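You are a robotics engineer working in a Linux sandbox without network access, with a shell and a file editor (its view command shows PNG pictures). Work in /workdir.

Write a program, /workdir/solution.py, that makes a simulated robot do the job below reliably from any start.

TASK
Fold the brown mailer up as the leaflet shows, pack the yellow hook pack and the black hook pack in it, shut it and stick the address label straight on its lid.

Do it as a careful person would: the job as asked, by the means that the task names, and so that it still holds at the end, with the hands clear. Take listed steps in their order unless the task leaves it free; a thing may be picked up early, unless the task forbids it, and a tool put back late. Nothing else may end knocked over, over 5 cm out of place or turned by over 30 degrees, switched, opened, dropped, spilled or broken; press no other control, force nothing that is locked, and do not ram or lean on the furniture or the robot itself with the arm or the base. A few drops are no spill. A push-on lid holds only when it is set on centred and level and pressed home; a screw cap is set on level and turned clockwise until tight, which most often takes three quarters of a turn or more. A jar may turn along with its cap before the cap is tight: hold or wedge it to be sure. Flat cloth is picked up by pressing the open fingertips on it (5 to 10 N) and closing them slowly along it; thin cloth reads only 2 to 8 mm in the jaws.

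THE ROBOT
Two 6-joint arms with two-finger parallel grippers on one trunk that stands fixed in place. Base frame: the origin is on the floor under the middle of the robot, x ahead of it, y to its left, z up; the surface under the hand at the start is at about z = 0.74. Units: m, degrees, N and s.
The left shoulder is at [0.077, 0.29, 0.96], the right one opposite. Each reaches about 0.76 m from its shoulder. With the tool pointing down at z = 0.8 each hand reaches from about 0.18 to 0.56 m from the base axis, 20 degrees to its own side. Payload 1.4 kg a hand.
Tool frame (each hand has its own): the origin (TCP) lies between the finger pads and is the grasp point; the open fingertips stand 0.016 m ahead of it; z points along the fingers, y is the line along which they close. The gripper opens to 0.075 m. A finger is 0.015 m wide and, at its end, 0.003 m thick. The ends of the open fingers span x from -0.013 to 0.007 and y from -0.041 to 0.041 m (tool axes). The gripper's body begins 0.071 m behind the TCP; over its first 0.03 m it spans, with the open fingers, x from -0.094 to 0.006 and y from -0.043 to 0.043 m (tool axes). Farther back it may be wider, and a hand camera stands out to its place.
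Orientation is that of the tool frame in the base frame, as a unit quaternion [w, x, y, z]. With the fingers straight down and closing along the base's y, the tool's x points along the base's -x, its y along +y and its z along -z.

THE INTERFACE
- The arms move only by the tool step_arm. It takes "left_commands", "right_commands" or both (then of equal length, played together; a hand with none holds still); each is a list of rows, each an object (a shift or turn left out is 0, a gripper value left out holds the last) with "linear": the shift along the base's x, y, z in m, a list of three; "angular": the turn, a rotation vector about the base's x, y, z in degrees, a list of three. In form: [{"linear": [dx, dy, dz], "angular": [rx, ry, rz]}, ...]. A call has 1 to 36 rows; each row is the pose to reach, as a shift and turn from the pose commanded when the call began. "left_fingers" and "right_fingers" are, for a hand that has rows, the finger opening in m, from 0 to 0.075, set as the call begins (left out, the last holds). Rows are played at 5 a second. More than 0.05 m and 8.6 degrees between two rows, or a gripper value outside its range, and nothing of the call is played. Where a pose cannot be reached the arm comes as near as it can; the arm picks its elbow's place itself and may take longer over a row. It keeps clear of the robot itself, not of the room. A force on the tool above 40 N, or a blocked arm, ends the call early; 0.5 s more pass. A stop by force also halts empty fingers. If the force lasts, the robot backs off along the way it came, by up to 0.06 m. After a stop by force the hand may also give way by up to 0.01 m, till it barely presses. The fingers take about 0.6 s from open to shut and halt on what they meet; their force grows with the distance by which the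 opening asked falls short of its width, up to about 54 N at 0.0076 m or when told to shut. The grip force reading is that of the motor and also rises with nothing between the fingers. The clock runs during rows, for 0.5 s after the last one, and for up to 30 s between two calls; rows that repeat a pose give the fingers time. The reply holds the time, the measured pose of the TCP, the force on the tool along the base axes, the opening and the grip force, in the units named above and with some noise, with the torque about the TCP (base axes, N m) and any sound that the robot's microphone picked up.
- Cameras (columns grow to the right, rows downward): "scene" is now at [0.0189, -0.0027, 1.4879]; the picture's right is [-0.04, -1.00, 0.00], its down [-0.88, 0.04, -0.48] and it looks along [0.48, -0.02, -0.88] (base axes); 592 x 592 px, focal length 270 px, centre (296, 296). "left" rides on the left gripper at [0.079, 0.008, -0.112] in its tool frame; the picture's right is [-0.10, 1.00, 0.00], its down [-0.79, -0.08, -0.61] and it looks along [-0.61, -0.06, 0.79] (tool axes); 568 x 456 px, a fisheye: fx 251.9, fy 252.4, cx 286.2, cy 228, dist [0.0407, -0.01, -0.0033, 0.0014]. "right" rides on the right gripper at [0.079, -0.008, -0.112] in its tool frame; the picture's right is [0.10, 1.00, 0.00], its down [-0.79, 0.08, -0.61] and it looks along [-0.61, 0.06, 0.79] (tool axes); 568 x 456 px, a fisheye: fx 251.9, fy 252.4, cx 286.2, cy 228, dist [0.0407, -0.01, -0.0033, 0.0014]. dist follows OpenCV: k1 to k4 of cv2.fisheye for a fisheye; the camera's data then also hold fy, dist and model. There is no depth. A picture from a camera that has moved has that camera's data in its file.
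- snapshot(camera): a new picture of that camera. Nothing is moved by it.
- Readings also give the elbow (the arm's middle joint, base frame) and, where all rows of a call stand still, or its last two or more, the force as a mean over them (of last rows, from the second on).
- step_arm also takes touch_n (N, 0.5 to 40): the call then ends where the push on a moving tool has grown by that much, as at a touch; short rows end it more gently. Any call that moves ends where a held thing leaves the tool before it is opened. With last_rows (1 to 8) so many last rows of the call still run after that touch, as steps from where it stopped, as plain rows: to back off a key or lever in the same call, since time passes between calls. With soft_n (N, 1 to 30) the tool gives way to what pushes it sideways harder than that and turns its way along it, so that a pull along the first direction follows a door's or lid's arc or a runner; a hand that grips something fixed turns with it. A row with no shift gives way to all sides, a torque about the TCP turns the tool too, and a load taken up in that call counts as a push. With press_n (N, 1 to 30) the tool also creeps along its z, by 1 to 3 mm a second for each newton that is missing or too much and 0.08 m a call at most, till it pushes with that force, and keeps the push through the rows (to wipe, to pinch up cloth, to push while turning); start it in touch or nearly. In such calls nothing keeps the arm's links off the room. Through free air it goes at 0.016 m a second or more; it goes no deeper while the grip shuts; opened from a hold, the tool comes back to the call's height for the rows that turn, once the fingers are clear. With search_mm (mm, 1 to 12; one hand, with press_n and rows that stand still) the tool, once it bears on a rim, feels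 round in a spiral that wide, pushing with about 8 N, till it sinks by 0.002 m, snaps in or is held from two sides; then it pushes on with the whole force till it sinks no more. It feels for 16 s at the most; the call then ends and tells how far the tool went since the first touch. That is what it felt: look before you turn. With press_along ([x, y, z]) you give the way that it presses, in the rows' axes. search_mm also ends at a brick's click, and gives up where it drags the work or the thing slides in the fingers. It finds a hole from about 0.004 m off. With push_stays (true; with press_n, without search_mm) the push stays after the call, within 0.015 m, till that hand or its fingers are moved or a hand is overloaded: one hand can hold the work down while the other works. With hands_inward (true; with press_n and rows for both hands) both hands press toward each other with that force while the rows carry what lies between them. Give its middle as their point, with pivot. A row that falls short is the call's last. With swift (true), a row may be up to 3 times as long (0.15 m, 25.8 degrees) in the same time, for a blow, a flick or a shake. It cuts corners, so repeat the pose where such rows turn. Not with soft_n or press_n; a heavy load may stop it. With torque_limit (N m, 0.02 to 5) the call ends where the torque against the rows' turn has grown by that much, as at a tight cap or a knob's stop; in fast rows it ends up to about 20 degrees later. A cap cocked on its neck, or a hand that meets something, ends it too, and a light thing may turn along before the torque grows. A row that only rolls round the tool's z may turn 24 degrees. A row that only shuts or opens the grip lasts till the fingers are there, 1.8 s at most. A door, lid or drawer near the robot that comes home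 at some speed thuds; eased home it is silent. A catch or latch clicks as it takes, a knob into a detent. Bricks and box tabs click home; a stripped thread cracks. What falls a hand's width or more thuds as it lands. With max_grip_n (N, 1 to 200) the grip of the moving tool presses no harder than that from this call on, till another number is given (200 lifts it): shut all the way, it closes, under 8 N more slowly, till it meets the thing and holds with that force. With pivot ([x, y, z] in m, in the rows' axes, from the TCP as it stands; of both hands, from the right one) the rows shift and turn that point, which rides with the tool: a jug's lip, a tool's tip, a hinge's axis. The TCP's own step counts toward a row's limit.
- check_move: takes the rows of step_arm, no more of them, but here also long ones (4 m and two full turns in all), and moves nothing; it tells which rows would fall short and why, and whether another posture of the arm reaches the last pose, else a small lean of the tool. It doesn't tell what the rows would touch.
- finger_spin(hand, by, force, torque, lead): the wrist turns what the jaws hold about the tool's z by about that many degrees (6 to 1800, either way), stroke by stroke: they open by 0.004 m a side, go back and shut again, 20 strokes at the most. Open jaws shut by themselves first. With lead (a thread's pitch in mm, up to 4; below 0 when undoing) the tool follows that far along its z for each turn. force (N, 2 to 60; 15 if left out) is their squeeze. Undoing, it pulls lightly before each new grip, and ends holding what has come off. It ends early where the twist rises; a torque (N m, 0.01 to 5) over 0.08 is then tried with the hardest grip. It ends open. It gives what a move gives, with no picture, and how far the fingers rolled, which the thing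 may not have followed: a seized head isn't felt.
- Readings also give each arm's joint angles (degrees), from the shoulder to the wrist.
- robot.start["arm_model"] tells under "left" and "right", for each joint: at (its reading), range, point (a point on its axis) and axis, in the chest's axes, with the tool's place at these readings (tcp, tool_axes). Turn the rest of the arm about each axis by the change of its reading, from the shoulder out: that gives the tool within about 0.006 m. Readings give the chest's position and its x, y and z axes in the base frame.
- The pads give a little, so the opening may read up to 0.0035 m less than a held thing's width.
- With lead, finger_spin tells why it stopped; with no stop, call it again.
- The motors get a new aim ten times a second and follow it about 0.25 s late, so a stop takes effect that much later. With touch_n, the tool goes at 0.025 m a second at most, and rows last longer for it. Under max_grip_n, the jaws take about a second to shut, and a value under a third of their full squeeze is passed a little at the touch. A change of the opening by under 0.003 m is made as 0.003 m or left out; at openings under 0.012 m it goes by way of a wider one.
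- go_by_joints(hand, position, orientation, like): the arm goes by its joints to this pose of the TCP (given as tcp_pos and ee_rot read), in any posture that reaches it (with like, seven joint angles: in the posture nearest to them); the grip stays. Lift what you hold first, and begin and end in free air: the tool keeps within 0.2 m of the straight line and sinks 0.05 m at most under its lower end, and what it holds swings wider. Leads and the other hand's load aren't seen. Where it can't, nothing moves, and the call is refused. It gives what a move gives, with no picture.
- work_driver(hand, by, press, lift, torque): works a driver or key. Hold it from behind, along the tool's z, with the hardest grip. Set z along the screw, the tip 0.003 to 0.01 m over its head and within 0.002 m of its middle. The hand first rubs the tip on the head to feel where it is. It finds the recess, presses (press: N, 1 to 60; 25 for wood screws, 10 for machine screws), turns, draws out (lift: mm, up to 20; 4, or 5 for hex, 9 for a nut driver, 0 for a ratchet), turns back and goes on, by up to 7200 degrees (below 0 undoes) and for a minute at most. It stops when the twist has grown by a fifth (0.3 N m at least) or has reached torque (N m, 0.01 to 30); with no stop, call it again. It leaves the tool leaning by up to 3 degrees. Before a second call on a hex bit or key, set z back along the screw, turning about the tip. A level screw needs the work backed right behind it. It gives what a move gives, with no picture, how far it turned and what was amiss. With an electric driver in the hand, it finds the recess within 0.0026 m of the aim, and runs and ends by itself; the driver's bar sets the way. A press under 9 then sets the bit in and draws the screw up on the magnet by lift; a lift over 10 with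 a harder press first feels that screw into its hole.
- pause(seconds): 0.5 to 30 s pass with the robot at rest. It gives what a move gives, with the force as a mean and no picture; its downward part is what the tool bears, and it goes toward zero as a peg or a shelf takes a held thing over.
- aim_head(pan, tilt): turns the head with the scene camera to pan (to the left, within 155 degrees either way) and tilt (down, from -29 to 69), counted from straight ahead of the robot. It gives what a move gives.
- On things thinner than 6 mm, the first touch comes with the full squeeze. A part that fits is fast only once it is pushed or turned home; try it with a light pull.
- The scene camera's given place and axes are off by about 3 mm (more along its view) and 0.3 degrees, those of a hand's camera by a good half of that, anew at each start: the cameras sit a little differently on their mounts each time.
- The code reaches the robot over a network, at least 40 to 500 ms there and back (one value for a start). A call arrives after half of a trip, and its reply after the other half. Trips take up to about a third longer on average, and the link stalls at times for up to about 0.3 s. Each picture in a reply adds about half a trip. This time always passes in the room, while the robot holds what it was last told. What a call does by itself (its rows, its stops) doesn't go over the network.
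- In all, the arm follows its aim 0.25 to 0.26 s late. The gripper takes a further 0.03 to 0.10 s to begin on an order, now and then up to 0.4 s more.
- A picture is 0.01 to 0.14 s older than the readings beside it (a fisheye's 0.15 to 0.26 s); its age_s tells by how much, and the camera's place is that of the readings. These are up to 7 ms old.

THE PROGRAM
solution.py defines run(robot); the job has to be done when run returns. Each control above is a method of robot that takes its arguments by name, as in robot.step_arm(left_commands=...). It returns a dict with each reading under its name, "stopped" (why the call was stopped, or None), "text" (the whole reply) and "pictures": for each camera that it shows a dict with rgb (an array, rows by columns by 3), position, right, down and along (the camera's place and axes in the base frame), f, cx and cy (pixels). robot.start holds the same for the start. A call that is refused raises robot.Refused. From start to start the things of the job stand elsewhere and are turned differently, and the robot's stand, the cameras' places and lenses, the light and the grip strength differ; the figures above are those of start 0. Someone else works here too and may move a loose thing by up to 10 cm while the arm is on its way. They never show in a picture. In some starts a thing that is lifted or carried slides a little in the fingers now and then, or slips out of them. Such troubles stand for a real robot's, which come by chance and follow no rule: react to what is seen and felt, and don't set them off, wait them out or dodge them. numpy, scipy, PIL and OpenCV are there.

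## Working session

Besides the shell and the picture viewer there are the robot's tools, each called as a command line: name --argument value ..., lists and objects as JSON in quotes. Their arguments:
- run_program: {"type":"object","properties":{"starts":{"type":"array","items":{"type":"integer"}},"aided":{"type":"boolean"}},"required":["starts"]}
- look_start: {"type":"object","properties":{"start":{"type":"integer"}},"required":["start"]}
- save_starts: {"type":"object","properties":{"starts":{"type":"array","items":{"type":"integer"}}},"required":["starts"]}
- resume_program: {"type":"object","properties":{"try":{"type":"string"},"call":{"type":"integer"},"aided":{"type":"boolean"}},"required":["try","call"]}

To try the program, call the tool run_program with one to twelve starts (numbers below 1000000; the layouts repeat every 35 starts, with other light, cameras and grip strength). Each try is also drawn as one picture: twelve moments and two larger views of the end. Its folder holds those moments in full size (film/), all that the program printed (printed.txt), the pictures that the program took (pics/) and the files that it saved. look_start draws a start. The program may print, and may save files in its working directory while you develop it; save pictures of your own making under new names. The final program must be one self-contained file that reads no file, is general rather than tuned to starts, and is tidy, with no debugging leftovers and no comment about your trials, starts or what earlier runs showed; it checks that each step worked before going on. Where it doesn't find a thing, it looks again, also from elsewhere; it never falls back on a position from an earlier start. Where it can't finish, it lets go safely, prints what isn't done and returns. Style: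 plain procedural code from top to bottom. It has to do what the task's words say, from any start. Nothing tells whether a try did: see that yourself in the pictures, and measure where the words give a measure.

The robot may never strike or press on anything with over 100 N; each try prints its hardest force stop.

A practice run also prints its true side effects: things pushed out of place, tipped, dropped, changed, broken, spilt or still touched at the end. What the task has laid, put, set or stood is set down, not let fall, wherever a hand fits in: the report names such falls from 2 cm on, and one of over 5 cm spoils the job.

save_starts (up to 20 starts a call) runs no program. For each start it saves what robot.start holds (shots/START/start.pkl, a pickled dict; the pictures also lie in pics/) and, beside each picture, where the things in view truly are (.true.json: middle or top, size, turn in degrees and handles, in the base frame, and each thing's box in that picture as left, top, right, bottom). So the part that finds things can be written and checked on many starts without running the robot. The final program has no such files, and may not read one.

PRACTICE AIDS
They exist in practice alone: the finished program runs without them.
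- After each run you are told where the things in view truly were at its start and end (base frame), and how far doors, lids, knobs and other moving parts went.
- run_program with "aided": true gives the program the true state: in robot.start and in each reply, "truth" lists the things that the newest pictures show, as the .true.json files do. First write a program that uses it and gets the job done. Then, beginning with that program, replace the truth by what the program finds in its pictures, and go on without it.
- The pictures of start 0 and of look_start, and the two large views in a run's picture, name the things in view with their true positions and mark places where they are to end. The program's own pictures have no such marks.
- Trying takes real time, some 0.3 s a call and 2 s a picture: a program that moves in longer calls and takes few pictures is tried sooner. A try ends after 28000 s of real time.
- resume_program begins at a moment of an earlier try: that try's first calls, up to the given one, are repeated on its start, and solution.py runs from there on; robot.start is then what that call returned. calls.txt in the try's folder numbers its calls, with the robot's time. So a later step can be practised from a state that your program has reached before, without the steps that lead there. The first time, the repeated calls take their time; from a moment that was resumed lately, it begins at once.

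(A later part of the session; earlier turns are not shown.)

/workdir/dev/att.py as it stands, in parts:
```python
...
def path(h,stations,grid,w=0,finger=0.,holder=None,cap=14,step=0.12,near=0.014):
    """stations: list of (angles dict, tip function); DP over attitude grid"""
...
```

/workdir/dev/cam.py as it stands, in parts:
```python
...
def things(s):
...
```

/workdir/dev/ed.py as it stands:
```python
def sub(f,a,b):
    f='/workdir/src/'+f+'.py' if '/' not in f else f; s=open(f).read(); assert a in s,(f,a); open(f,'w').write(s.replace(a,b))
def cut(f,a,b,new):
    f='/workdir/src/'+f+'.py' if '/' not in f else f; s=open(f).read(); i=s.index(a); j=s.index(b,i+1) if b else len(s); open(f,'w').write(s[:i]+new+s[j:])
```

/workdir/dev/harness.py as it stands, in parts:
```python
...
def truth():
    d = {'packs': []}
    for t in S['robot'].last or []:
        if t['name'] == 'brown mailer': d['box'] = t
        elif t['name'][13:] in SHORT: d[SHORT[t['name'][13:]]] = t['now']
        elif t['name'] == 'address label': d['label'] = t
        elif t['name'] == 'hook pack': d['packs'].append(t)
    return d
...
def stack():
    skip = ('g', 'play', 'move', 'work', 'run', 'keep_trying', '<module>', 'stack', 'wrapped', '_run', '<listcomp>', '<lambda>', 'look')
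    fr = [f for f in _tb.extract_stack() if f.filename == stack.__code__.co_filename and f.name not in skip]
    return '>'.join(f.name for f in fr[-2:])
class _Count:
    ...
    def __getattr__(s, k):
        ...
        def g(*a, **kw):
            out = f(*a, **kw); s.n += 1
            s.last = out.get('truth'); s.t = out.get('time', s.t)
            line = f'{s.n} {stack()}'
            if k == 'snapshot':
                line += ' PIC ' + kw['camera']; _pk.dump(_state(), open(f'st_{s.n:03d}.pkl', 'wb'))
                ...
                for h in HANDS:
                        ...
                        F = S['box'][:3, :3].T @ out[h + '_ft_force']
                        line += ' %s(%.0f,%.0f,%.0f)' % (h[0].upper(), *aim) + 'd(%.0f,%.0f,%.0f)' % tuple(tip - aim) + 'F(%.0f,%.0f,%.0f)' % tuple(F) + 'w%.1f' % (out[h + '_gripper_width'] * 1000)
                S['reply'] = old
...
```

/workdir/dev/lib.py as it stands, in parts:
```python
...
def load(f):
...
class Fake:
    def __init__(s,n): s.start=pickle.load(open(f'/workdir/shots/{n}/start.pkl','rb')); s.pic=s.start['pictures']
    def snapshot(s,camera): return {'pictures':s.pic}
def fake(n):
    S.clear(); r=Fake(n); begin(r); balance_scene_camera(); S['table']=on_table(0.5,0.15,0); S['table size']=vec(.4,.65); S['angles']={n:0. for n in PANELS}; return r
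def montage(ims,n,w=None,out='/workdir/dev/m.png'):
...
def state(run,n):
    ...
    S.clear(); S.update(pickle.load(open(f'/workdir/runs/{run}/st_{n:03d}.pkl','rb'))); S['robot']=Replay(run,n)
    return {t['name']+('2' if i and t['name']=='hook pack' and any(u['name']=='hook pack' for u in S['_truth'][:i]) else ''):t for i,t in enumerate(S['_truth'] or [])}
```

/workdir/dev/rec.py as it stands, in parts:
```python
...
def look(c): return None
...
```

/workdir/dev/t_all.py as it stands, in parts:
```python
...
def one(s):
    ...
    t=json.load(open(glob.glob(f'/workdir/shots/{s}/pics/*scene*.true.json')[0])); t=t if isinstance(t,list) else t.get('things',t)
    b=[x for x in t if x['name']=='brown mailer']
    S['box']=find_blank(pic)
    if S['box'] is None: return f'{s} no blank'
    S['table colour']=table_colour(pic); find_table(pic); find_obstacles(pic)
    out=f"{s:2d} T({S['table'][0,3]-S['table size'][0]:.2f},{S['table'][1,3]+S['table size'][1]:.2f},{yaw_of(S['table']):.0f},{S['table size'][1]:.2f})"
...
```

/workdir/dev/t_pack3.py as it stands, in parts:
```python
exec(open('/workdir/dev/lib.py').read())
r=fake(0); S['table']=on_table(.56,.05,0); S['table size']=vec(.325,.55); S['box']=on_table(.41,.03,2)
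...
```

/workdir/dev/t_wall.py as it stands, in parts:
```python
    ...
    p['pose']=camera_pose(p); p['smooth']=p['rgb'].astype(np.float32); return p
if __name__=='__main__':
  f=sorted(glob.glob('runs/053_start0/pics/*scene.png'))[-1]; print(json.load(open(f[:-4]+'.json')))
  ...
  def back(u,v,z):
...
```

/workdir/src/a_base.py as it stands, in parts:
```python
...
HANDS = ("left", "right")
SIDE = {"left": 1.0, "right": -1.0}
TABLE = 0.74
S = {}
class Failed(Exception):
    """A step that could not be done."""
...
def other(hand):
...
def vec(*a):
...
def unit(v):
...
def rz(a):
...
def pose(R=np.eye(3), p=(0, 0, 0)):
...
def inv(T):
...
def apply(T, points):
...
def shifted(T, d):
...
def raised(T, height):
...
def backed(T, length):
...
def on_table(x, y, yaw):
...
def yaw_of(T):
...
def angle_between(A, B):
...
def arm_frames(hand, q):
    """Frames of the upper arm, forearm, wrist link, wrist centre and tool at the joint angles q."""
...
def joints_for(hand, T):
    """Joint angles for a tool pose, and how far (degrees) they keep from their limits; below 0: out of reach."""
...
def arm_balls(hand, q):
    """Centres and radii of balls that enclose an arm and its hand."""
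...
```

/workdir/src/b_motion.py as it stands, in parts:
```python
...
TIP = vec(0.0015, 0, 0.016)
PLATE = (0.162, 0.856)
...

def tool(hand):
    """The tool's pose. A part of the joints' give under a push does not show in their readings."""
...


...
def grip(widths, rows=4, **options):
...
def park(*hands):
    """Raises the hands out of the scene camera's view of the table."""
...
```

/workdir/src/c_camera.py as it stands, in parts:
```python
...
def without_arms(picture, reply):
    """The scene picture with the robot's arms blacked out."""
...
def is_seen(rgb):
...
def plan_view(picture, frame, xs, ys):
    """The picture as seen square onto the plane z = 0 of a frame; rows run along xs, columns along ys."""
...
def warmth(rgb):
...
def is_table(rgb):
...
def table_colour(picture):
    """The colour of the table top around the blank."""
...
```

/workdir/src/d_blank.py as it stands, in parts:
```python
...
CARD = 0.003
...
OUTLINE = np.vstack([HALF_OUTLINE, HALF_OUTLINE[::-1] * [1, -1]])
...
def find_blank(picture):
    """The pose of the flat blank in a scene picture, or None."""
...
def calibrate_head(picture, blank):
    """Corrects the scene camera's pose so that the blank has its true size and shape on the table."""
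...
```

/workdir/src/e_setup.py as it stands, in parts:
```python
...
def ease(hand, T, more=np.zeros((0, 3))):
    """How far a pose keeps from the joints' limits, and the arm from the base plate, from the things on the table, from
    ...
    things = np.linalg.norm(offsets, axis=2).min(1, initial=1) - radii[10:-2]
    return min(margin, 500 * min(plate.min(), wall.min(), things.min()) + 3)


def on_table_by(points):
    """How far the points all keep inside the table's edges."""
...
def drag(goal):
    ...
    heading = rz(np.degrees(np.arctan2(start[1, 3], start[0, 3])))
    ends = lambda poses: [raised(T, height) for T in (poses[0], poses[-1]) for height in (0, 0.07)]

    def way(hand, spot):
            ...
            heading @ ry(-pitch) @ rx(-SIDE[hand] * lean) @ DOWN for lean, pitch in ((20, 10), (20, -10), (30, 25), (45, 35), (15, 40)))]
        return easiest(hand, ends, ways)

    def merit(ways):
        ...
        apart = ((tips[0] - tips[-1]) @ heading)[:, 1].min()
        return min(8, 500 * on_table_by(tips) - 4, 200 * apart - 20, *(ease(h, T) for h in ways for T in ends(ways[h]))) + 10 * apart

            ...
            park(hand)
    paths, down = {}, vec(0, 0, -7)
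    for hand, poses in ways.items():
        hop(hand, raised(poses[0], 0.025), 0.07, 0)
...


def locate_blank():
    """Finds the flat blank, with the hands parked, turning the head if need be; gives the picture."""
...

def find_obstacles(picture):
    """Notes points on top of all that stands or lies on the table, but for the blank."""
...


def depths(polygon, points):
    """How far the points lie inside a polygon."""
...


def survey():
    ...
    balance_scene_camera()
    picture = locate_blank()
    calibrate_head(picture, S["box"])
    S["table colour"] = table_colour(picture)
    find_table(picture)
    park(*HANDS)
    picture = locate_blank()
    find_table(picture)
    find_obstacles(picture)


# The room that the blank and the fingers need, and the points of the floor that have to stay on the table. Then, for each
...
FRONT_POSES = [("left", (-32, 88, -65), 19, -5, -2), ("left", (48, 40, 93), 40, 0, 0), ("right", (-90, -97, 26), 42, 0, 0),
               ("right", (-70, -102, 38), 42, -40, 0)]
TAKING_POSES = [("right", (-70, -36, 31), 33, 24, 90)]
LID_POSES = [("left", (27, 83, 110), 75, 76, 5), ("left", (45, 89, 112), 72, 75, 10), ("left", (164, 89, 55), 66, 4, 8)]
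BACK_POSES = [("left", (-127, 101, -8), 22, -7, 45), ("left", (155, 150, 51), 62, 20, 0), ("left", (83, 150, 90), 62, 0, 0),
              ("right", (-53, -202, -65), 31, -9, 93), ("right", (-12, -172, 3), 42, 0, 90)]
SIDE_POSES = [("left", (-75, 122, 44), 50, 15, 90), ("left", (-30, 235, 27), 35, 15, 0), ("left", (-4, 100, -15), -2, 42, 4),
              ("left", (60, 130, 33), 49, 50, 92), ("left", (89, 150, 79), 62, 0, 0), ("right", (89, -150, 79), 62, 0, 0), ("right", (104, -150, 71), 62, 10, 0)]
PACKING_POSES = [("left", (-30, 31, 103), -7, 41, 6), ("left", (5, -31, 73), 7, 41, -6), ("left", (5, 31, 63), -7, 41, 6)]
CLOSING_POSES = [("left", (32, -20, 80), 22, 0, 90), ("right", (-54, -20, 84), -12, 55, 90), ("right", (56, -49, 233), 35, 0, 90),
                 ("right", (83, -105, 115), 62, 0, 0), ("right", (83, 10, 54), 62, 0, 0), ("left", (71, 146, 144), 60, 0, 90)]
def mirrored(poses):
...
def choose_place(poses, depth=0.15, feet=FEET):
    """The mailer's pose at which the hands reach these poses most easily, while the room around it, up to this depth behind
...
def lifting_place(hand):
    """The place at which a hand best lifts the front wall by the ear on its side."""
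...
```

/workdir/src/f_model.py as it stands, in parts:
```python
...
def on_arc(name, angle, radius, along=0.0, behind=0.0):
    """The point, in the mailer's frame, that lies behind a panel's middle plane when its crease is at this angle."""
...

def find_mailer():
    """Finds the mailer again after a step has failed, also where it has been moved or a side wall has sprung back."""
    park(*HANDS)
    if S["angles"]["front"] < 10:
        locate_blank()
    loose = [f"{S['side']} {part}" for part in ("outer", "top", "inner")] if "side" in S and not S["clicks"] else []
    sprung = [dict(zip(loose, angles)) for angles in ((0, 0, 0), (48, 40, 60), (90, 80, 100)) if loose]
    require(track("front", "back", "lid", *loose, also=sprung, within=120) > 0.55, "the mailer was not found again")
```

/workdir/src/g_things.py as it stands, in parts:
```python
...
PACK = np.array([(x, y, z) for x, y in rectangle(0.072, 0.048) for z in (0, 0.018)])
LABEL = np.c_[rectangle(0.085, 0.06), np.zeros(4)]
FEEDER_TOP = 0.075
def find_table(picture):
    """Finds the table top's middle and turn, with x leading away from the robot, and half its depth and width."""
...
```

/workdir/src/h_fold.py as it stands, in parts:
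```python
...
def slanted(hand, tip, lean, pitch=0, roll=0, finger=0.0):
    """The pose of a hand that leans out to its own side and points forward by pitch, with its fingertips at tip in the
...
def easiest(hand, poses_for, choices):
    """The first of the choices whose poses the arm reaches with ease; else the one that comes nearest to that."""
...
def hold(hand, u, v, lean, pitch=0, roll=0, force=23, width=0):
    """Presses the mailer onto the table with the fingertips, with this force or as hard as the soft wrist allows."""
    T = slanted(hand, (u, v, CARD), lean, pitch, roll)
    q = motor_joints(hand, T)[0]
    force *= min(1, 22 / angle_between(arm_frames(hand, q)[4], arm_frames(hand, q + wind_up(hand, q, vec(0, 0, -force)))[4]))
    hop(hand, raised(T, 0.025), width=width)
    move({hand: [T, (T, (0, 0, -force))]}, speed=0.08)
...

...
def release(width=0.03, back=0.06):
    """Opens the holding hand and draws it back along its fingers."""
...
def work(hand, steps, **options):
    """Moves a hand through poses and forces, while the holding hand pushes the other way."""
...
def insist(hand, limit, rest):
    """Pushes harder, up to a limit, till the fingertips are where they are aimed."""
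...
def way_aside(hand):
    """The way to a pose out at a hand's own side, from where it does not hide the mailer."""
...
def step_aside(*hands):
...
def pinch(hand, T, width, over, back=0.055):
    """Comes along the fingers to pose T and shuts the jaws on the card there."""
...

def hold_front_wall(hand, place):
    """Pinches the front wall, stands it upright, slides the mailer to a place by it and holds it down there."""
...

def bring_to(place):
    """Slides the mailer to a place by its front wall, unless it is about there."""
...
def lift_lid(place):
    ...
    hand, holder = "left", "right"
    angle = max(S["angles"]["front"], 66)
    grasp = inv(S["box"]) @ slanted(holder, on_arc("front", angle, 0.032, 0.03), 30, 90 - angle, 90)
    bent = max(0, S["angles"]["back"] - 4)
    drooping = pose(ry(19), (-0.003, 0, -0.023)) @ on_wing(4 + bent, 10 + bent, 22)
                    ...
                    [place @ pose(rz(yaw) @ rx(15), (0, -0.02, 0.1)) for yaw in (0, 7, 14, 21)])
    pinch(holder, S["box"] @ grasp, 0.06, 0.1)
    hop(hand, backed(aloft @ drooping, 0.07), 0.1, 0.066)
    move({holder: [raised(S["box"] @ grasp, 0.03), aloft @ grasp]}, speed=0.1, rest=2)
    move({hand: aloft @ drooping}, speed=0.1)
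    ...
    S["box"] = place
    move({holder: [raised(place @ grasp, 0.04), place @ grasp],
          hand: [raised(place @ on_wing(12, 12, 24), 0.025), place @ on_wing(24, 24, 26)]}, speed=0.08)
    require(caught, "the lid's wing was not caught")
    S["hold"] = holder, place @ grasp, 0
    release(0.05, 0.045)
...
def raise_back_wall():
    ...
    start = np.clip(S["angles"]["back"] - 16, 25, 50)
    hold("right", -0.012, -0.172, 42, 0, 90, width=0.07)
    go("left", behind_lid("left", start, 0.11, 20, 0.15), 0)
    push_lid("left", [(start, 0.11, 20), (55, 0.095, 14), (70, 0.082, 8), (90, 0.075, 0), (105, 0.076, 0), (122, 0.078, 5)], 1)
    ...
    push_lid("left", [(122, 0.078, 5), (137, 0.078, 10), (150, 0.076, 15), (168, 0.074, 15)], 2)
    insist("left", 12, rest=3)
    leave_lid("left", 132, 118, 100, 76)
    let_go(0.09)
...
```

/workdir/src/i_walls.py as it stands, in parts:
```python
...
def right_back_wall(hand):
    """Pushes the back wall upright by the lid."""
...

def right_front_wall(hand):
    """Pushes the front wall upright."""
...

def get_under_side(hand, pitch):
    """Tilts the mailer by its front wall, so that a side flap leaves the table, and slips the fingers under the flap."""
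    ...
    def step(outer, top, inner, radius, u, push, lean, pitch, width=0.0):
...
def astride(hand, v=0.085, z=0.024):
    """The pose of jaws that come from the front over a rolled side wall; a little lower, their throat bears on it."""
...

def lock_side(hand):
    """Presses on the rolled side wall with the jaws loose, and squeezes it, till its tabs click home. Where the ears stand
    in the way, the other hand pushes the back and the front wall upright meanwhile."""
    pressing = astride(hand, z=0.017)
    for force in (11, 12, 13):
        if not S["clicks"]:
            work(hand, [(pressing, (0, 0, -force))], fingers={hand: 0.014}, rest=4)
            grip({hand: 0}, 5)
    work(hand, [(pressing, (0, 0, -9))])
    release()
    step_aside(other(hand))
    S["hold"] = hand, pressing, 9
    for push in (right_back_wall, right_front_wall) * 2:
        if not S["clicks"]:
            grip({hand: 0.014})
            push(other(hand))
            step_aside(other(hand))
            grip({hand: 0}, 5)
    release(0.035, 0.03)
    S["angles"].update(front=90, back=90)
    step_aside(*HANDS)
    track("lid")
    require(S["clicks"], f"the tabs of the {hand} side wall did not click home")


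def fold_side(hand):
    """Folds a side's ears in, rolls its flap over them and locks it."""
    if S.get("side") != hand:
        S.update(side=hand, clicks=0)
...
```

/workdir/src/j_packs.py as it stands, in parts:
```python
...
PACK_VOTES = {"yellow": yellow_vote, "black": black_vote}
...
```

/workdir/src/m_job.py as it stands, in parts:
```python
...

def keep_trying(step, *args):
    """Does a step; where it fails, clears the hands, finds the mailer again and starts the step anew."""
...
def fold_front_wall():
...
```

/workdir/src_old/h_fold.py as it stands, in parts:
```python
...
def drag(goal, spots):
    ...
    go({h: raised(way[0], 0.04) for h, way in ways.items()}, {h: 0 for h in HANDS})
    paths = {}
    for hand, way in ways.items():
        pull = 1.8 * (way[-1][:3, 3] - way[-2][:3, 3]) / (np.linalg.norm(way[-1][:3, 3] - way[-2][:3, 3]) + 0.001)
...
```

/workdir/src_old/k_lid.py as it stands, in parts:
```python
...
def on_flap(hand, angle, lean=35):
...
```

```bash
cd /workdir; dev/lg.sh 099_start1 "^187 " 40 170 | grep -v "clear_hands" | head -24; dev/lg.sh 099_start3 "FAILED" 40 170 | grep -v "clear_hands" | head -8
```

```text
187 lock_side>release L(36,85,17)d(2,-3,7)F(-1,1,3)w15.4 | li=101 box+7,-1,-2 t1
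188 release>grip L(36,85,17)d(4,-6,9)F(-0,1,4)w35.0 | F=80 lt=60 li=91 box+10,+6,-2
189 lock_side>release L(12,85,35)d(-0,0,-3)F(3,-2,-3)w35.0 | B=80 box-11,+12,+3 t2
   track 0.54 box+5,+11,-3 t22 lid -35/0 at [358.3 125.8] -54
FAILED Failed('the tabs of the left side wall did not click home') F=62 B=76 lfe=85 lbe=87 lo=73 lt=40 li=64 lw=11 rw=1
   track 0.26 box-129,+249,+137 t84 front 143/-999 back 139/-999 lid -50/-999 left outer 99/-999 left top 87/-999 left inner 98/-999 at [-50.   11.2] -73
   track 0.78 box+244,+292,+96 t84 front 143/-999 back 139/-999 lid -50/-999 left outer 90/-999 left top 80/-999 left inner 100/-999 at [-211.4   89.2] -32
214 pinch>hop R(-59,-71,74)d(234,263,177)F(4,-3,-4)w40.1 |  box+244,+292,+96 t84 !! right hand out of reach, approached as far as the arm can: row 19 (row 19: the arm wou
FAILED Failed('a move was cut short: the pose is out of reach')
   track 0.00 box+14,+549,+136 t84 front 143/-999 back 139/-999 lid -50/-999 left outer 90/-999 left top 80/-999 left inner 100/-999 at [-376.6   50.6] -72
FAILED Failed('the tabs of the left side wall did not click home') lfe=84 lbe=84 rbe=-4 lo=51 lt=42 li=62 rt=1 lw=12 rw=1
   track 0.70 box+12,+1,-5 front 93/-999 back 91/-999 lid -24/1 left outer 53/51 left top 27/42 left inner 61/62 at [383.9 135.9] 11
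205 pinch>hop R(-59,-71,74)d(0,-0,-1)F(-1,-0,2)w39.9 |  box+12,+1,-5
206 hold_front_wall>pinch R(-58,-42,33)d(1,-0,1)F(-3,-2,2)w39.9 | F=41 box+13,+1,-5
207 pinch>grip R(-58,-42,33)d(1,-1,1)F(-1,-2,0)w0.0 |  box+13,+1,-5
FAILED Failed('the right hand did not catch the card') F=41 B=78 lfe=84 rfe=24 rbe=-4 li=62 rt=1 rw=1
   track 0.61 box+17,+1,-5 front 92/-999 back 88/-999 lid -25/0 left outer 53/51 left top 28/42 left inner 58/62 at [379.3 134.6] 11
219 pinch>hop R(-59,-71,74)d(0,-1,-0)F(0,-0,3)w39.9 |  box+17,+1,-5
```

```bash
cd /workdir; for s in 19 26 27 31; do echo == $s; grep "track" runs/099_start$s/log.txt | tail -2; grep -B2 -m2 "FAILED" runs/099_start$s/log.txt | sed 's/; the commanded.*//; s/, approached as far as the arm can//' | cut -c1-250; done; dev/lg.sh 099_start4 "===== put_in_pack_y" 8 170
```

```text
== 19
171 track>track PIC scene
   track 0.98 box-1,-3,+0 front 49/-999 back 40/-999 lid -0/-999 at [450.6  60.8] 4
133 hold>hop R(-12,-172,28)d(2,-1,9)F(1,0,8)w69.9 |  box-2,-2,-0
134 raise_back_wall>hold R(-12,-172,3)d(16,-10,16)F(-1,-1,2)w69.9 |  box-1,-3,-0 !! stopped in row 8 (right hand): the arm was blocked (hand on something outside)
FAILED Failed('a move was cut short: stopped in row 8 (right hand): the arm was blocked (hand on something outside)
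--
158 hold>hop R(-12,-172,28)d(-7,-2,-1)F(-3,0,9)w69.7 |  box-1,-3,-0
159 raise_back_wall>hold R(-12,-172,3)d(2,-6,14)F(-2,-2,5)w69.7 |  box-1,-3,-0 !! stopped in row 8 (right hand): the arm was blocked (hand on something outside)
FAILED Failed('a move was cut short: stopped in row 8 (right hand): the arm was blocked (hand on something outside)
== 26
59 track>track PIC scene
   track 0.98 box-4,+1,+0 front 6/-999 back -2/-999 lid 2/-999 at [325.3 132.4] -3
26 make_ready>drag L(-18,32,73)d(1,56,-70)F(2,2,7)w0.0 R(108,-184,73)d(-60,20,-72)F(-2,3,7)w0.0 |  box+7,-30,+10 !! left hand out of reach: row 10 (row 10: the arm would meet the robot's body; short by 0.009 m and 0.0 degrees)
27 make_ready>drag L(-18,32,73)d(-1,53,-70)F(1,2,6)w0.0 R(108,-184,73)d(-48,15,-73)F(-4,0,6)w0.0 |  box+8,-33,+12 !! left hand out of reach: row 1 (row 1: the arm would meet the robot's body; short by 0.007 m and 0.0 degrees)
FAILED Failed('a move was cut short: the pose is out of reach') 
--
44 make_ready>drag L(-18,72,73)d(13,51,-70)F(3,2,9)w0.0 R(59,-166,73)d(-57,33,-73)F(-6,0,9)w0.0 |  box-5,+0,+1 !! left hand out of reach: row 6 (row 6: the arm would meet the robot's body; short by 0.007 m and 1.0 degrees)
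45 make_ready>drag L(-18,72,73)d(12,50,-70)F(2,3,7)w0.0 R(59,-166,73)d(-51,29,-73)F(-5,1,8)w0.0 |  box-3,-2,+2 !! left hand out of reach: row 1 (row 1: the arm would meet the robot's body; short by 0.012 m and 2.0 degrees)
FAILED Failed('a move was cut short: the pose is out of reach') 
== 27
83 track>track PIC scene
   track 0.98 box+2,-3,-0 front 5/-999 back -0/-999 lid -0/-999 at [390.1 336.1] -5
53 hold>hop L(-15,20,28)d(-1,-4,-1)F(-4,-1,1)w0.0 |  box+0,-4,-1
54 lift_front_wall>hold L(-15,20,3)d(-5,-7,13)F(-1,1,28)w0.0 |  box+0,-4,-1
FAILED Failed('the right arm cannot reach its pose') 
--
70 hold>hop L(-15,20,28)d(-1,-2,-2)F(-2,-1,2)w0.0 |  box+1,-4,-0
71 lift_front_wall>hold L(-15,20,3)d(-4,-5,13)F(-2,-1,28)w0.0 |  box+1,-4,-0
FAILED Failed('the right arm cannot reach its pose') 
== 31
125 track>track PIC scene
   track 0.89 box+1,-0,-0 front 48/-999 back 45/-999 lid -1/-999 at [331.5  -8.8] -10
   track 0.89 box+1,+0,-0 back 43/-999 at [330.5  -9.2] -10
99 pinch>hop R(-86,-71,68)d(2,-7,29)F(-1,1,-1)w60.3 |  box+1,+0,-0 !! stopped in row 9 (right hand): the arm was blocked (arm near the robot's body)
FAILED Failed("a move was cut short: stopped in row 9 (right hand): the arm was blocked (arm near the robot's body)
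--
112 pinch>hop R(-86,-71,68)d(1,-3,35)F(1,-2,3)w60.1 |  box+1,-0,-0 !! right hand out of reach: row 16 (row 16: the arm would meet the robot's body; short by 0.003 m and 1.0 degrees)
113 pinch>hop R(-86,-71,68)d(1,-3,20)F(0,1,3)w60.1 |  box+1,-0,-0 !! right hand out of reach: row 1 (row 1: the arm would meet the robot's body; short by 0.019 m and 0.0 degrees)
FAILED Failed('a move was cut short: the pose is out of reach') F=51 B=41 rfe=24 lo=1 ro=1 rw=1
===== put_in_pack_yellow t=678 lfe=90 rfe=90 lbe=90 lo=90 lt=93 li=86 ro=90 rt=93 ri=87 lw=12 rw=1
   track 0.97 box+3,-4,-0 lid 1/-999 at [393.6 155.2] 11
FAILED Failed('a pack is out of reach')
309 clear_hands L(-142,405,440)d(2,3,-4)F(-0,-2,-2)w0.0 |  box+3,-4,-0
310 clear_hands>grip L(-142,405,440)d(1,3,-4)F(-1,-0,-2)w19.8 |  box+3,-4,-0
311 clear_hands L(-142,405,440)d(1,3,-4)F(-0,0,-0)w19.8 |  box+3,-4,-0
313 clear_hands R(-172,-451,440)d(-2,1,5)F(1,0,-1)w0.0 |  box+3,-4,-0
314 clear_hands>grip R(-172,-451,440)d(-3,1,6)F(0,1,-2)w19.8 |  box+3,-4,-0
```

```bash
cd /workdir; cat > dev/maps.py <<'E'
exec(open('/workdir/dev/lib.py').read())
def surveyed(run):
    S.clear(); S.update(pickle.load(open(glob.glob(f'/workdir/runs/{run}/ck_*fold_front_wall.pkl')[0],'rb'))[2])
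def draw(places,text=''):
    im=np.full((400,560,3),255,np.uint8); P=lambda p:np.c_[(0.85-np.array(p)[:,1])*400,(0.97-np.array(p)[:,0])*400].astype(np.int32)
    a,b=S['table size']; cv2.fillPoly(im,[P(apply(S['table'],[(-a,-b,0),(a,-b,0),(a,b,0),(-a,b,0)]))],(200,235,230))
    cv2.fillPoly(im,[P([(0,.42),(.162,.42),(.162,-.42),(0,-.42)])],(120,120,120))
    for p,q in zip(P(S['obstacles']),S['obstacles']): cv2.circle(im,tuple(p.tolist()),2,(0,0,0) if q[2]>.78 else (230,160,0),-1)
    for B,c in places: cv2.polylines(im,[P(apply(B,np.c_[OUTLINE,0*OUTLINE[:,0]]))],True,c,1)
    cv2.putText(im,text,(4,16),0,0.5,(0,0,0),1); return im
def worst(P,B):
    S['box']=B; return min((round(float(ease(h,slanted(h,vec(*tp)/1000,*sl)))),h[0],tp) for h,tp,*sl in P)
if __name__=='__main__':
    ims=[]
    for run in sys.argv[1:]:
        surveyed(run); B0=S['box']; pl=[(B0,(160,160,160))]; o=run
        hand=min(HANDS,key=lambda h:lifting_place(h)[1]+0.05*SIDE[h]); FP=(FRONT_POSES if hand=='right' else mirrored(FRONT_POSES))+TAKING_POSES
        for name,P,f,c in (('F'+hand[0],FP,lambda:lifting_place(hand),(255,0,0)),('lid',LID_POSES+TAKING_POSES,lambda:choose_place(LID_POSES+TAKING_POSES,.28),(0,160,0)),('bk',BACK_POSES+TAKING_POSES,lambda:choose_place(BACK_POSES+TAKING_POSES,.23),(0,0,255)),('L',SIDE_POSES,lambda:choose_place(SIDE_POSES),None),('R',mirrored(SIDE_POSES)+PACKING_POSES,lambda:choose_place(mirrored(SIDE_POSES)+PACKING_POSES),None),('C',CLOSING_POSES,lambda:choose_place(CLOSING_POSES),None)):
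            B,bad=f(); o+=f'\n  {name} ({B[0,3]*100:.0f},{B[1,3]*100:.0f},{yaw_of(B):.0f}) bad {bad:.1f} {worst(P,B)}'
            if c: pl.append((B,c))
        print(o.replace('\n  ',' | ')); ims.append(draw(pl,run))
    montage(ims,3)
E
python3 dev/maps.py 099_start{4,19,26,27,31,9}
```

```text
099_start4 | Fr (37,26,5) bad 0.1 (19, 'r', (-90, -97, 26)) | lid (38,15,17) bad 0.5 (9, 'l', (27, 83, 110)) | bk (44,9,15) bad 0.2 (16, 'l', (155, 150, 51)) | L (40,14,8) bad 0.3 (11, 'l', (89, 150, 79)) | R (39,15,9) bad 0.2 (12, 'l', (89, 150, 79)) | C (41,15,0) bad 30.3 (-29, 'r', (56, -49, 233))
099_start19 | Fr (48,10,-2) bad 0.2 (12, 'r', (-70, -102, 38)) | lid (45,6,11) bad 0.4 (8, 'l', (27, 83, 110)) | bk (44,6,2) bad 1.3 (3, 'r', (-53, -202, -65)) | L (44,9,4) bad 2.0 (3, 'r', (89, -150, 79)) | R (44,11,4) bad 5.2 (-2, 'l', (89, 150, 79)) | C (44,5,-4) bad 0.8 (6, 'r', (56, -49, 233))
099_start26 | Fr (34,9,13) bad 0.2 (14, 'r', (-70, -36, 31)) | lid (36,5,0) bad 0.3 (11, 'l', (27, 83, 110)) | bk (39,5,2) bad 0.1 (18, 'l', (-127, 101, -8)) | L (38,-9,-7) bad 0.1 (26, 'l', (89, 150, 79)) | R (38,13,11) bad 0.3 (12, 'r', (89, -150, 79)) | C (40,5,-0) bad 0.1 (17, 'r', (83, -105, 115))
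099_start27 | Fr (39,33,-2) bad 0.6 (5, 'l', (48, 40, 93)) | lid (40,20,25) bad 0.6 (8, 'l', (27, 83, 110)) | bk (42,20,16) bad 0.6 (9, 'l', (-127, 101, -8)) | L (41,21,7) bad 35.3 (-23, 'l', (89, 150, 79)) | R (35,26,13) bad 13.2 (-10, 'l', (89, 150, 79)) | C (42,19,7) bad 148.7 (-72, 'r', (56, -49, 233))
099_start31 | Fr (33,-4,13) bad 0.5 (9, 'r', (-70, -102, 38)) | lid (34,-0,-8) bad 1.0 (2, 'r', (-70, -36, 31)) | bk (38,-4,-1) bad 0.1 (15, 'l', (-127, 101, -8)) | L (40,6,1) bad 0.3 (12, 'l', (-75, 122, 44)) | R (40,6,3) bad 0.1 (21, 'r', (89, -150, 79)) | C (40,2,-1) bad 0.1 (18, 'r', (-54, -20, 84))
099_start9 | Fr (43,2,-3) bad 0.0 (25, 'r', (-70, -102, 38)) | lid (39,5,2) bad 0.2 (12, 'l', (27, 83, 110)) | bk (39,1,-3) bad 0.0 (24, 'l', (83, 150, 90)) | L (41,2,6) bad 0.3 (13, 'r', (89, -150, 79)) | R (40,4,-2) bad 0.2 (13, 'r', (89, -150, 79)) | C (40,2,-2) bad 0.1 (19, 'r', (-54, -20, 84))
```

View /workdir/dev/m.png

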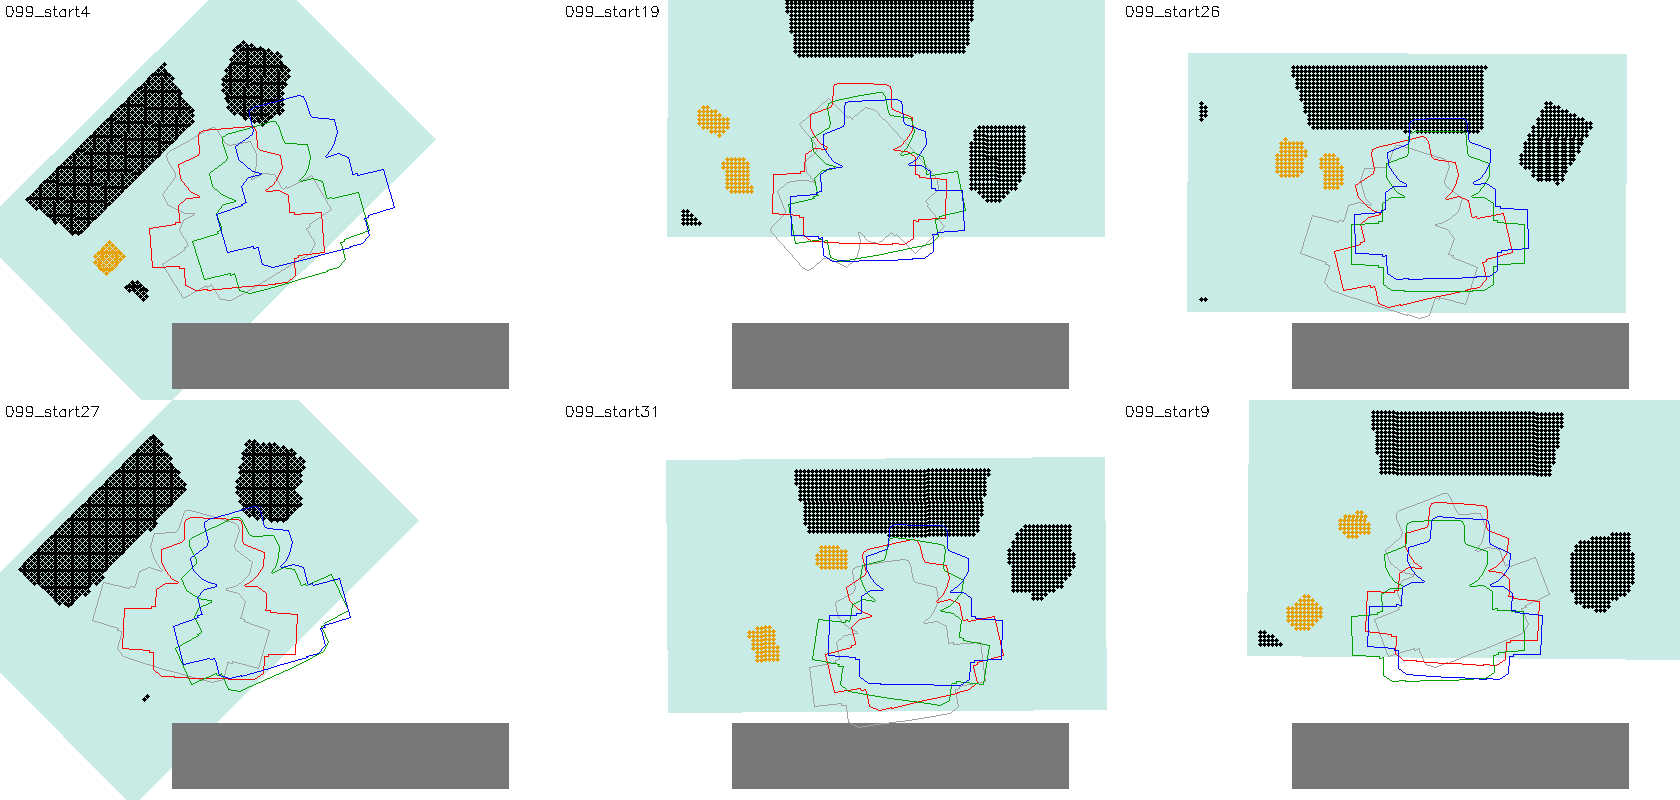

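```bash
cd /workdir; python3 - <<'E'
exec(open('dev/ed.py').read())
# obstacles
cut('e_setup','def find_obstacles','def depths','''def find_obstacles(pictures):
    """Notes points on top of all that stands or lies on the table, but for the blank. Small patches are as low as a pack."""
    xs, ys = [np.arange(0.03 - size, size - 0.03, 0.005) for size in S["table size"]]
    rgb = np.max([plan_view(picture, S["table"], xs, ys) for picture in pictures], 0)
    free = (is_table(rgb) > 0.9) & (rgb.sum(-1) > 0.5 * S["table colour"].sum())
    cells = apply(S["table"], np.stack(np.broadcast_arrays(xs[:, None], ys, 0.0), -1))
    beside = depths(OUTLINE, apply(inv(S["box"]), cells.reshape(-1, 3))).reshape(free.shape) < -0.012
    taken = cv2.morphologyEx((~free * is_seen(rgb) * beside).astype(np.uint8), cv2.MORPH_OPEN, np.ones((3, 3)))
    _, patches, stats, _ = cv2.connectedComponentsWithStats(taken)
    cells[..., 2] += np.where(stats[patches, 4] * 0.005 ** 2 > 0.011, FEEDER_TOP + 0.005, PACK[:, 2].max())
    points, label = cells[::2, ::2][taken[::2, ::2] > 0], find_label(pictures[-1])
    if label is not None:
        points = np.vstack([points, apply(label, np.linspace(LABEL, np.roll(LABEL, 1, 0), 5).reshape(-1, 3))])
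    S["obstacles"] = points[points[:, 0] > PLATE[0] + 0.05]


''')
sub('e_setup','''    picture = locate_blank()
    calibrate_head(picture, S["box"])
    S["table colour"] = table_colour(picture)
    find_table(picture)
    park(*HANDS)
    picture = locate_blank()
    find_table(picture)
    find_obstacles(picture)
''','''    picture = locate_blank()
    calibrate_head(picture, S["box"])
    S["table colour"] = table_colour(picture)
    first = locate_blank()
    find_table(first)
    park(*HANDS)
    second = locate_blank()
    find_table(second)
    find_obstacles([first, second])
''')
sub('e_setup','''    return min(margin, 500 * min(plate.min(), wall.min(), things.min()) + 3)
''','''    return min(margin, 500 * min(plate.min(), wall.min(), things.min()))
''')
sub('b_motion','def tool(hand):','''def wound_up(hand, T, force):
    """The pose to command for the fingertips to push with this force at pose T."""
    q = joints_for(hand, T)[0]
    return arm_frames(hand, q + wind_up(hand, q, np.asarray(force, float)))[4]


def tool(hand):''')
sub('e_setup','''    ends = lambda poses: [raised(T, height) for T in (poses[0], poses[-1]) for height in (0, 0.07)]
''','''    down = vec(0, 0, -7)
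    ends = lambda hand, poses: [U for T in (poses[0], poses[-1]) for U in (T, raised(T, 0.07), wound_up(hand, T, down))]
''')
sub('e_setup','return easiest(hand, ends, ways)','return easiest(hand, lambda poses: ends(hand, poses), ways)')
sub('e_setup','for T in ends(ways[h])','for T in ends(h, ways[h])')
sub('e_setup','    paths, down = {}, vec(0, 0, -7)\n','    paths = {}\n')
sub('h_fold','''    q = motor_joints(hand, T)[0]
    force *= min(1, 22 / angle_between(arm_frames(hand, q)[4], arm_frames(hand, q + wind_up(hand, q, vec(0, 0, -force)))[4]))
''','''    force *= min(1, 22 / angle_between(T, wound_up(hand, T, (0, 0, -force))))
''')
cut('h_fold','def hold_front_wall','def bring_to','''def on_front_wall(hand, angle, along, lean):
    return slanted(hand, on_arc("front", angle, 0.032, along), lean, 90 - angle, 90)


def pinch_front_wall(hand, along, lean):
    """Pinches the front wall; close to the robot the fingers come more steeply than it stands. Gives their angle."""
    now = np.clip(S["angles"]["front"], 66, 88)
    at = lambda angle: slanted(hand, on_arc("front", now, 0.032, along), lean, 90 - angle, 90)
    angle = easiest(hand, lambda angle: [at(angle), backed(at(angle), 0.05)], np.linspace(now, max(now, 84), 4))
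    pinch(hand, at(angle), 0.04 if now > 75 else 0.06 + 0.0008 * (angle - now), 0.1, back=0.05)
    return angle


def hold_front_wall(hand, place=None, angle=88):
    """Pinches the front wall, stands it upright, slides the mailer to a place by it and holds it down there."""
    along = -0.042 * SIDE[hand]
    at_angle = lambda a: on_front_wall(hand, a, along, 35)
    move({hand: [(at_angle(a), (0, 0, -3)) for a in np.linspace(pinch_front_wall(hand, along, 35), angle, 3)[1:]]}, speed=0.08)
    S["angles"]["front"] = angle
    if place is not None:
        S["box"] = place
        move({hand: raised(at_angle(angle), 0.002), other(hand): way_aside(other(hand))[-1]}, speed=0.08, rest=1)
        S["box"] = shifted(place, (tool(hand) - S["aim"][hand])[:3, 3] * (1, 1, 0))
    move({hand: [at_angle(angle), (at_angle(angle), (0, 0, -8))]})
    S["hold"] = hand, at_angle(angle), 8


''')
sub('h_fold','''    angle = max(S["angles"]["front"], 66)
    grasp = inv(S["box"]) @ slanted(holder, on_arc("front", angle, 0.032, 0.03), 30, 90 - angle, 90)
''','''    grasp = lambda angle: inv(S["box"]) @ on_front_wall(holder, angle, 0.03, 30)
    landed = easiest(holder, lambda T: [T, backed(T, 0.045)], [place @ grasp(angle) for angle in (66, 72, 78, 84)])
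''')
sub('h_fold','''    pinch(holder, S["box"] @ grasp, 0.06, 0.1)
''','''    pinch_front_wall(holder, 0.03, 30)
''')
sub('h_fold','[raised(S["box"] @ grasp, 0.03), aloft @ grasp]','[raised(S["aim"][holder], 0.03), aloft @ grasp(66)]')
sub('h_fold','[raised(place @ grasp, 0.04), place @ grasp]','[raised(landed, 0.04), landed]')
sub('h_fold','holder, place @ grasp, 0','holder, landed, 0')
sub('h_fold','''    hold("right", -0.012, -0.172, 42, 0, 90, width=0.07)
''','''    on_flap = lambda lean, pitch: slanted("right", (-0.012, -0.172, CARD), lean, pitch, 90)
    slant = easiest("right", lambda slant: [on_flap(*slant)], ((42, 0), (42, 12), (32, 12), (42, 24), (25, 24)))
    hold("right", -0.012, -0.172, *slant, 90, width=0.07)
    held = tool("right")
''')
sub('h_fold','''    insist("left", 12, rest=3)
''','''    insist("left", 11, rest=3)
    S["hold"] = "right", shifted(S["hold"][1], (tool("right") - held)[:3, 3] * (1, 1, 0)), S["hold"][2]
''')
cut('i_walls','def right_front_wall','def get_under_side','')
cut('i_walls','def lock_side(','def fold_side(','''def lock_side(hand):
    """Presses on the rolled side wall till its tabs click home. Its ears let it down only with both walls upright,
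    so the other hand rights the back wall, which the squeeze then keeps, and takes the front wall again."""
    helper, pressing = other(hand), astride(hand, z=0.017)
    for rightings in range(4):
        work(hand, [(pressing, (0, 0, -7))], rest=3)
        if not S["clicks"] and (rightings or hand == "right"):
            grip({hand: 0.014})
            grip({hand: 0}, 5, max_grip_n=10)
        if S["clicks"] or rightings == 3:
            break
        release()
        step_aside(helper)
        S["hold"] = hand, pressing, 7
        right_back_wall(helper)
        step_aside(helper)
        move({hand: astride(hand, z=0.028)})
        hold_front_wall(helper, angle=91)
    work(hand, [astride(hand)])
    work(hand, [astride(hand), astride(hand, z=0.035), astride(hand, z=0.09)], speed=0.08, fingers={hand: 0.035}, max_grip_n=200)
    release()
    S["angles"].update(front=90 if S["clicks"] else 52, back=90 if S["clicks"] else 80)
    step_aside(*HANDS)
    require(S["clicks"], f"the tabs of the {hand} side wall did not click home")
    track("lid")


''')
cut('f_model','def find_mailer',None,'''def find_mailer():
    """Finds the mailer again after a step has failed, also where it has been moved or a side wall has sprung back."""
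    park(*HANDS)
    if S["angles"]["front"] < 10:
        locate_blank()
    loose = [f"{S['side']} {part}" for part in ("outer", "top", "inner")] if "side" in S and not S["clicks"] else []
    sprung = [dict(zip(loose, angles)) for angles in ((0, 0, 0), (48, 40, 60), (90, 80, 100)) if loose]
    walls = [] if S.get("side") == "right" or S["clicks"] else ["front", "back"]
    if loose and walls:
        S["angles"].update(front=52, back=80)
    box, angles = S["box"], dict(S["angles"])
    if track(*walls, "lid", *loose, also=sprung, within=120) < 0.7 or on_table_by(S["box"][:3, 3]) < 0:
        S.update(box=box, angles=angles)
        raise Failed("the mailer was not found again")
''')
E
grep -n "def calibrate_head" -A 16 src/*.py; cat > dev/dry2.py <<'E'
# dry run of the whole job on synthetic surveys: least margins per stage
exec(open('/workdir/dev/lib.py').read())
import os,inspect
from multiprocessing import Pool
def truths(s):
    D={}
    for f in glob.glob(f'/workdir/shots/{s}/pics/*.true.json'):
        t=json.load(open(f))
        for x in (t if isinstance(t,list) else t.get('things',t)): D[x['name'],tuple(x.get('centre',()))]=x
    return list(D.values())
def synth(s):
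    r=fake(s); pic=without_arms(look('scene'),r.start); T=truths(s); get=lambda n:[x for x in T if x['name']==n]
    b=get('brown mailer'); S['box']=on_table(*b[0]['centre'][:2],b[0]['yaw']+90) if b else find_blank(pic)
    S['table colour']=table_colour(pic); xs,ys=np.arange(-.1,1.3,.01),np.arange(-.8,1.2,.01); rgb=plan_view(pic,on_table(0,0,0),xs,ys); top=S['table colour']
    m=((np.abs(rgb/(rgb.sum(-1,keepdims=True)+1)-top/top.sum()).max(-1)<0.025)&(rgb.sum(-1)>0.62*top.sum()))*1.; G=np.stack(np.broadcast_arrays(xs[:,None],ys,TABLE),-1)
    v=np.where(m>0,1,-.3*is_seen(rgb)); yaw=45 if s in(4,15,27) else 0; Q=apply(pose(rz(-yaw)),G)
    c=max(((x,y) for x in (np.arange(.56,.72,.01) if yaw else np.arange(.515,.75,.05)) for y in (np.arange(-.15,.3,.01) if yaw else np.arange(-.02,.2,.05))),key=lambda c:v[(abs(Q[...,0]-c[0])<.325)&(abs(Q[...,1]-c[1])<.55)].sum())
    S['table']=on_table(*(rz(yaw)@(*c,0))[:2],yaw); S['table size']=vec(.322,.546); L=apply(inv(S['table']),G)
    wh=(rgb.min(-1)>1.25*top.max())&(L[...,0]>.13)&(L[...,0]<.3)&(abs(L[...,1])<.5)&(warmth(rgb)<.06); ly=np.median(L[wh][:,1]) if wh.sum()>30 else 0
    O=[G[(L[...,0]>.13)&(L[...,0]<.29)&(abs(L[...,1]-ly)<.215)]+(0,0,.08)]; packs=[on_table(*x['centre'][:2],x['yaw']) for x in get('hook pack')]
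    l=get('address label'); l=l[0] if l else dict(centre=[.5,-.3],yaw=-90); lab=raised(on_table(*l['centre'][:2],l['yaw']+90),.075)
    F=apply(inv(lab),G); P=G[(F[...,0]>-.02)&(F[...,0]<.1)&(abs(F[...,1])<.06)]; O+=[P+(0,0,.08),P[::2]*(1.11,1.11,1)+(0,0,.08),apply(lab,np.linspace(LABEL,np.roll(LABEL,1,0),5).reshape(-1,3))]
    for p in packs: F=apply(inv(p),G); O.append(G[(abs(F[...,0])<.042)&(abs(F[...,1])<.03)]+(0,0,.018))
    S['obstacles']=np.vstack(O); S.pop('robot'); S['reply']={k:v for k,v in S['reply'].items() if k!='pictures'}
    return dict(S),packs,lab
REC=[]; LAST=[0]; ON=[0]; _mj,_wu,_move,_drag,_cp=motor_joints,wind_up,move,drag,choose_place
def motor_joints(h,T):
    q,m=joints_for(h,T); LAST[0]=m; return q,m
def terms(h,q,w):
    c,r=arm_balls(h,q); cw=arm_balls(h,q+w)[0] if w.any() else c
    plate=(np.maximum(cw[10:,0]-PLATE[0],cw[10:,2]-PLATE[1])-0.8*r[10:]).min()
    x,y,_=(apply(inv(S['table']),c[4:])+np.r_[S['table size']*(1,-1),0]).T
    wall=(np.minimum(-y,np.hypot((x-0.04).clip(0),(-0.09-y).clip(0)))-np.r_[0.09,r[5:]+0.01]).min()
    o=c[10:-2,None]-S['obstacles']; o[...,2]=o[...,2].clip(0)
    return dict(j=LAST[0],plate=500*plate,wall=500*wall,obs=500*(np.linalg.norm(o,axis=2).min(1)-r[10:-2]).min())
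def wind_up(h,q,f):
    w=_wu(h,q,f)
    if ON[0]:
        k,e=min(terms(h,q,w).items(),key=lambda t:t[1]); REC.append((e,k,h[0],ON[0],STAGE[0],tuple(int(v) for v in apply(inv(S['box'])@arm_frames(h,q)[4],TIP)*1000)))
    return w
def move(*a,**k):
    ON[0]='>'.join([f.function for f in inspect.stack(0)[1:5] if f.function not in('work','<lambda>','keep_trying','run')][:2][::-1]); _move(*a,**k); ON[0]=0
    if 'lock_side' in [f.function for f in inspect.stack(0)[1:4]]:
        S['n']=S.get('n',0)+1; S['clicks']=int(S['side']=='right' or S['n']>5)
def play(c,**k): S['command'].update({h:r[-1] for h,r in c.items()})
def nothing(*a,**k): pass
renew_command=settle=insist=look=balance_hand_camera=locate_blank=survey=without_arms=nothing
def sight_blank(h,b): S['sights'][h].append(1)
def tool(h): return S['aim'][h]
def opening(h): return dict(roll_side=.009,take_pack=.047,carry_in=.047,crease_wing=.006).get(inspect.stack(0)[1].function,.002)
def track(*a,**k):
    if S['angles']['back']>30 and S['angles']['front']<80: S['angles']['front']=50
    if S['angles']['back']==88 and not S.get('side'): S['angles']['back']=80
    return .9
def require(c,t):
    if not c and 'cannot reach' not in t: raise Failed(t)
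def drag(goal):
    PL.append('d'); before=len(REC); _drag(goal); tw=yaw_of(inv(S['box'])@goal); two=len({r[2] for r in REC[before:] if r[3].endswith('drag')})==2
    S['box']=goal@pose(rz((np.clip(tw,-50,50) if two else 0)-tw))
def choose_place(*a,**k):
    B,bad=_cp(*a,**k); return B,bad
def find_pack(c,p): return PK.get(c)
def fit_pack(p,T): return T,1
def find_label(p): return LAB[0]
def fit_label(p,T,*a): return T,1
def fit_solids(*a,**k): return np.zeros(3),1
def packed(): return dict(IN)
_pd,_dp,_tp=put_down,draw_pack,take_pack
def take_pack(h,c,p,g): _tp(h,c,p,g); S['g']=c,g
def put_down(h,T,w):
    _pd(h,T,w); c,g=S['g']; P=T@inv(g); S['obstacles']=S['obstacles'][np.linalg.norm((S['obstacles']-PK[c][:3,3])[:,:2],axis=1)>.06]
    if w<.06: IN[c]=(inv(S['box'])@P)[1,3]; del PK[c]
    else: PK[c]=on_table(P[0,3],P[1,3],yaw_of(P)); PL.append('turn')
def draw_pack(h,p,o):
    _dp(h,p,o); c=[k for k in PK if PK[k] is p][0]; d=apply(S['aim'][h],TIP)-p[:3,3]; d[2]=0; PK[c]=shifted(p,d+unit(d)*.04); PL.append('draw')
STAGE=['']; PK={}; IN={}; LAB=[0]; PL=[]; clear_hands=begin=nothing
def keep_trying(step,*a):
    STAGE[0]='_'.join((step.__name__,)+a).replace('fold_','').replace('put_in_','')
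    try: step(*a)
    except Failed as e: PL.append(f'FAILED {e}')
    if step in(fold_front_wall,fold_back_wall,fold_side,fold_flap): PL.append('(%.0f,%.0f,%.0f)'%(*S['box'][:2,3]*100,yaw_of(S['box'])))
def one(s):
    d,packs,lab=SYN[s]; S.clear(); S.update(pickle.loads(pickle.dumps(d))); REC.clear(); PL.clear(); IN.clear(); PK.clear(); PK.update(zip(PACK_VOTES,(packs*2)[:2])); LAB[0]=lab
    park(*HANDS); REC.clear(); run(None); W={}
    for r in sorted(REC): W.setdefault((r[4],r[2]),r)
    return f'{s} {S["ear hand"][0]} '+''.join(PL)+''.join(f'\n    {r[0]:.0f} {r[1]} {r[2]} {r[4]}:{r[3]} {r[5]}' for r in W.values() if r[0]<LIM)
if not os.path.exists('/workdir/dev/syn.pkl'):
    g={}; exec(open('/workdir/dev/dry2.py').read().split('REC=[]')[0],g); pickle.dump([g['synth'](s) for s in range(35)],open('/workdir/dev/syn.pkl','wb'))
SYN=pickle.load(open('/workdir/dev/syn.pkl','rb')); LIM=float(os.environ.get('LIM',-2))
if __name__=='__main__':
    with Pool(2) as P:
        for o in P.imap(one,[int(a) for a in sys.argv[1:]] or range(35)): print(o,flush=True)
E
export OMP_NUM_THREADS=1 OPENBLAS_NUM_THREADS=1; time python3 dev/dry2.py 0 27
```

```text
src/d_blank.py:65:def calibrate_head(picture, blank):
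src/d_blank.py-66-    """Corrects the scene camera's pose so that the blank has its true size and shape on the table."""
src/d_blank.py-67-    x, hits = fit_outline(picture, lambda x: inv(blank) @ picture["pose"] @ small(x), 6, (3, 2, 2),
src/d_blank.py-68-                          vec(2, 2, 2, 0.2, 0.2, 0.1))
src/d_blank.py-69-    if hits > 120:
src/d_blank.py-70-        S["head error"] = S["head error"] @ small(x)
src/d_blank.py-71-
src/d_blank.py-72-
src/d_blank.py-73-def sight_blank(hand, blank):
src/d_blank.py-74-    """Measures the tool's true pose from a picture of the blank and adds it to the arm's calibration."""
src/d_blank.py-75-    picture = look(hand)
src/d_blank.py-76-    guess = inv(blank) @ picture["pose"]
src/d_blank.py-77-    camera_of = lambda x: pose(turn(x[:3]) @ guess[:3, :3], guess[:3, 3] + x[3:] / 1000)
src/d_blank.py-78-    sights = S["sights"][hand]
src/d_blank.py-79-    x, hits = fit_outline(picture, camera_of, 6, (60, 40, 30, 20, 12, 6, 4, 3)[3 * (len(sights) > 1):], 0)
src/d_blank.py-80-    if hits < 70:
src/d_blank.py-81-        return
0 r d(35,-3,10)(38,-2,0)(39,-1,6)(43,1,-1)(40,0,-3)
    -12 obs r side_right:fold_back_ear>hop (67, -189, 55)
27 r d(40,33,-3)(41,21,17)(41,22,7)(35,26,12)turnFAILED a pack is out of reach(42,21,6)
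    -63 j r front_wall:fold_front_wall>raise_front_wall (-74, -82, 43)
    -40 j r shut_lid:one>shut_lid (52, -7, 55)
    -27 j r side_left:right_back_wall>leave_lid (71, -65, 79)
    -26 j l side_left:fold_back_ear>hop (72, 189, 49)
    -22 j r stick_label:one>stick_label (-34, -31, 75)
    -19 j r back_wall:fold_back_wall>lift_lid (-72, -38, 59)
    -10 j l wing_left:crease_wing>hop (75, 147, 144)
real	0m10.538s
user	0m16.770s
sys	0m0.239s
```

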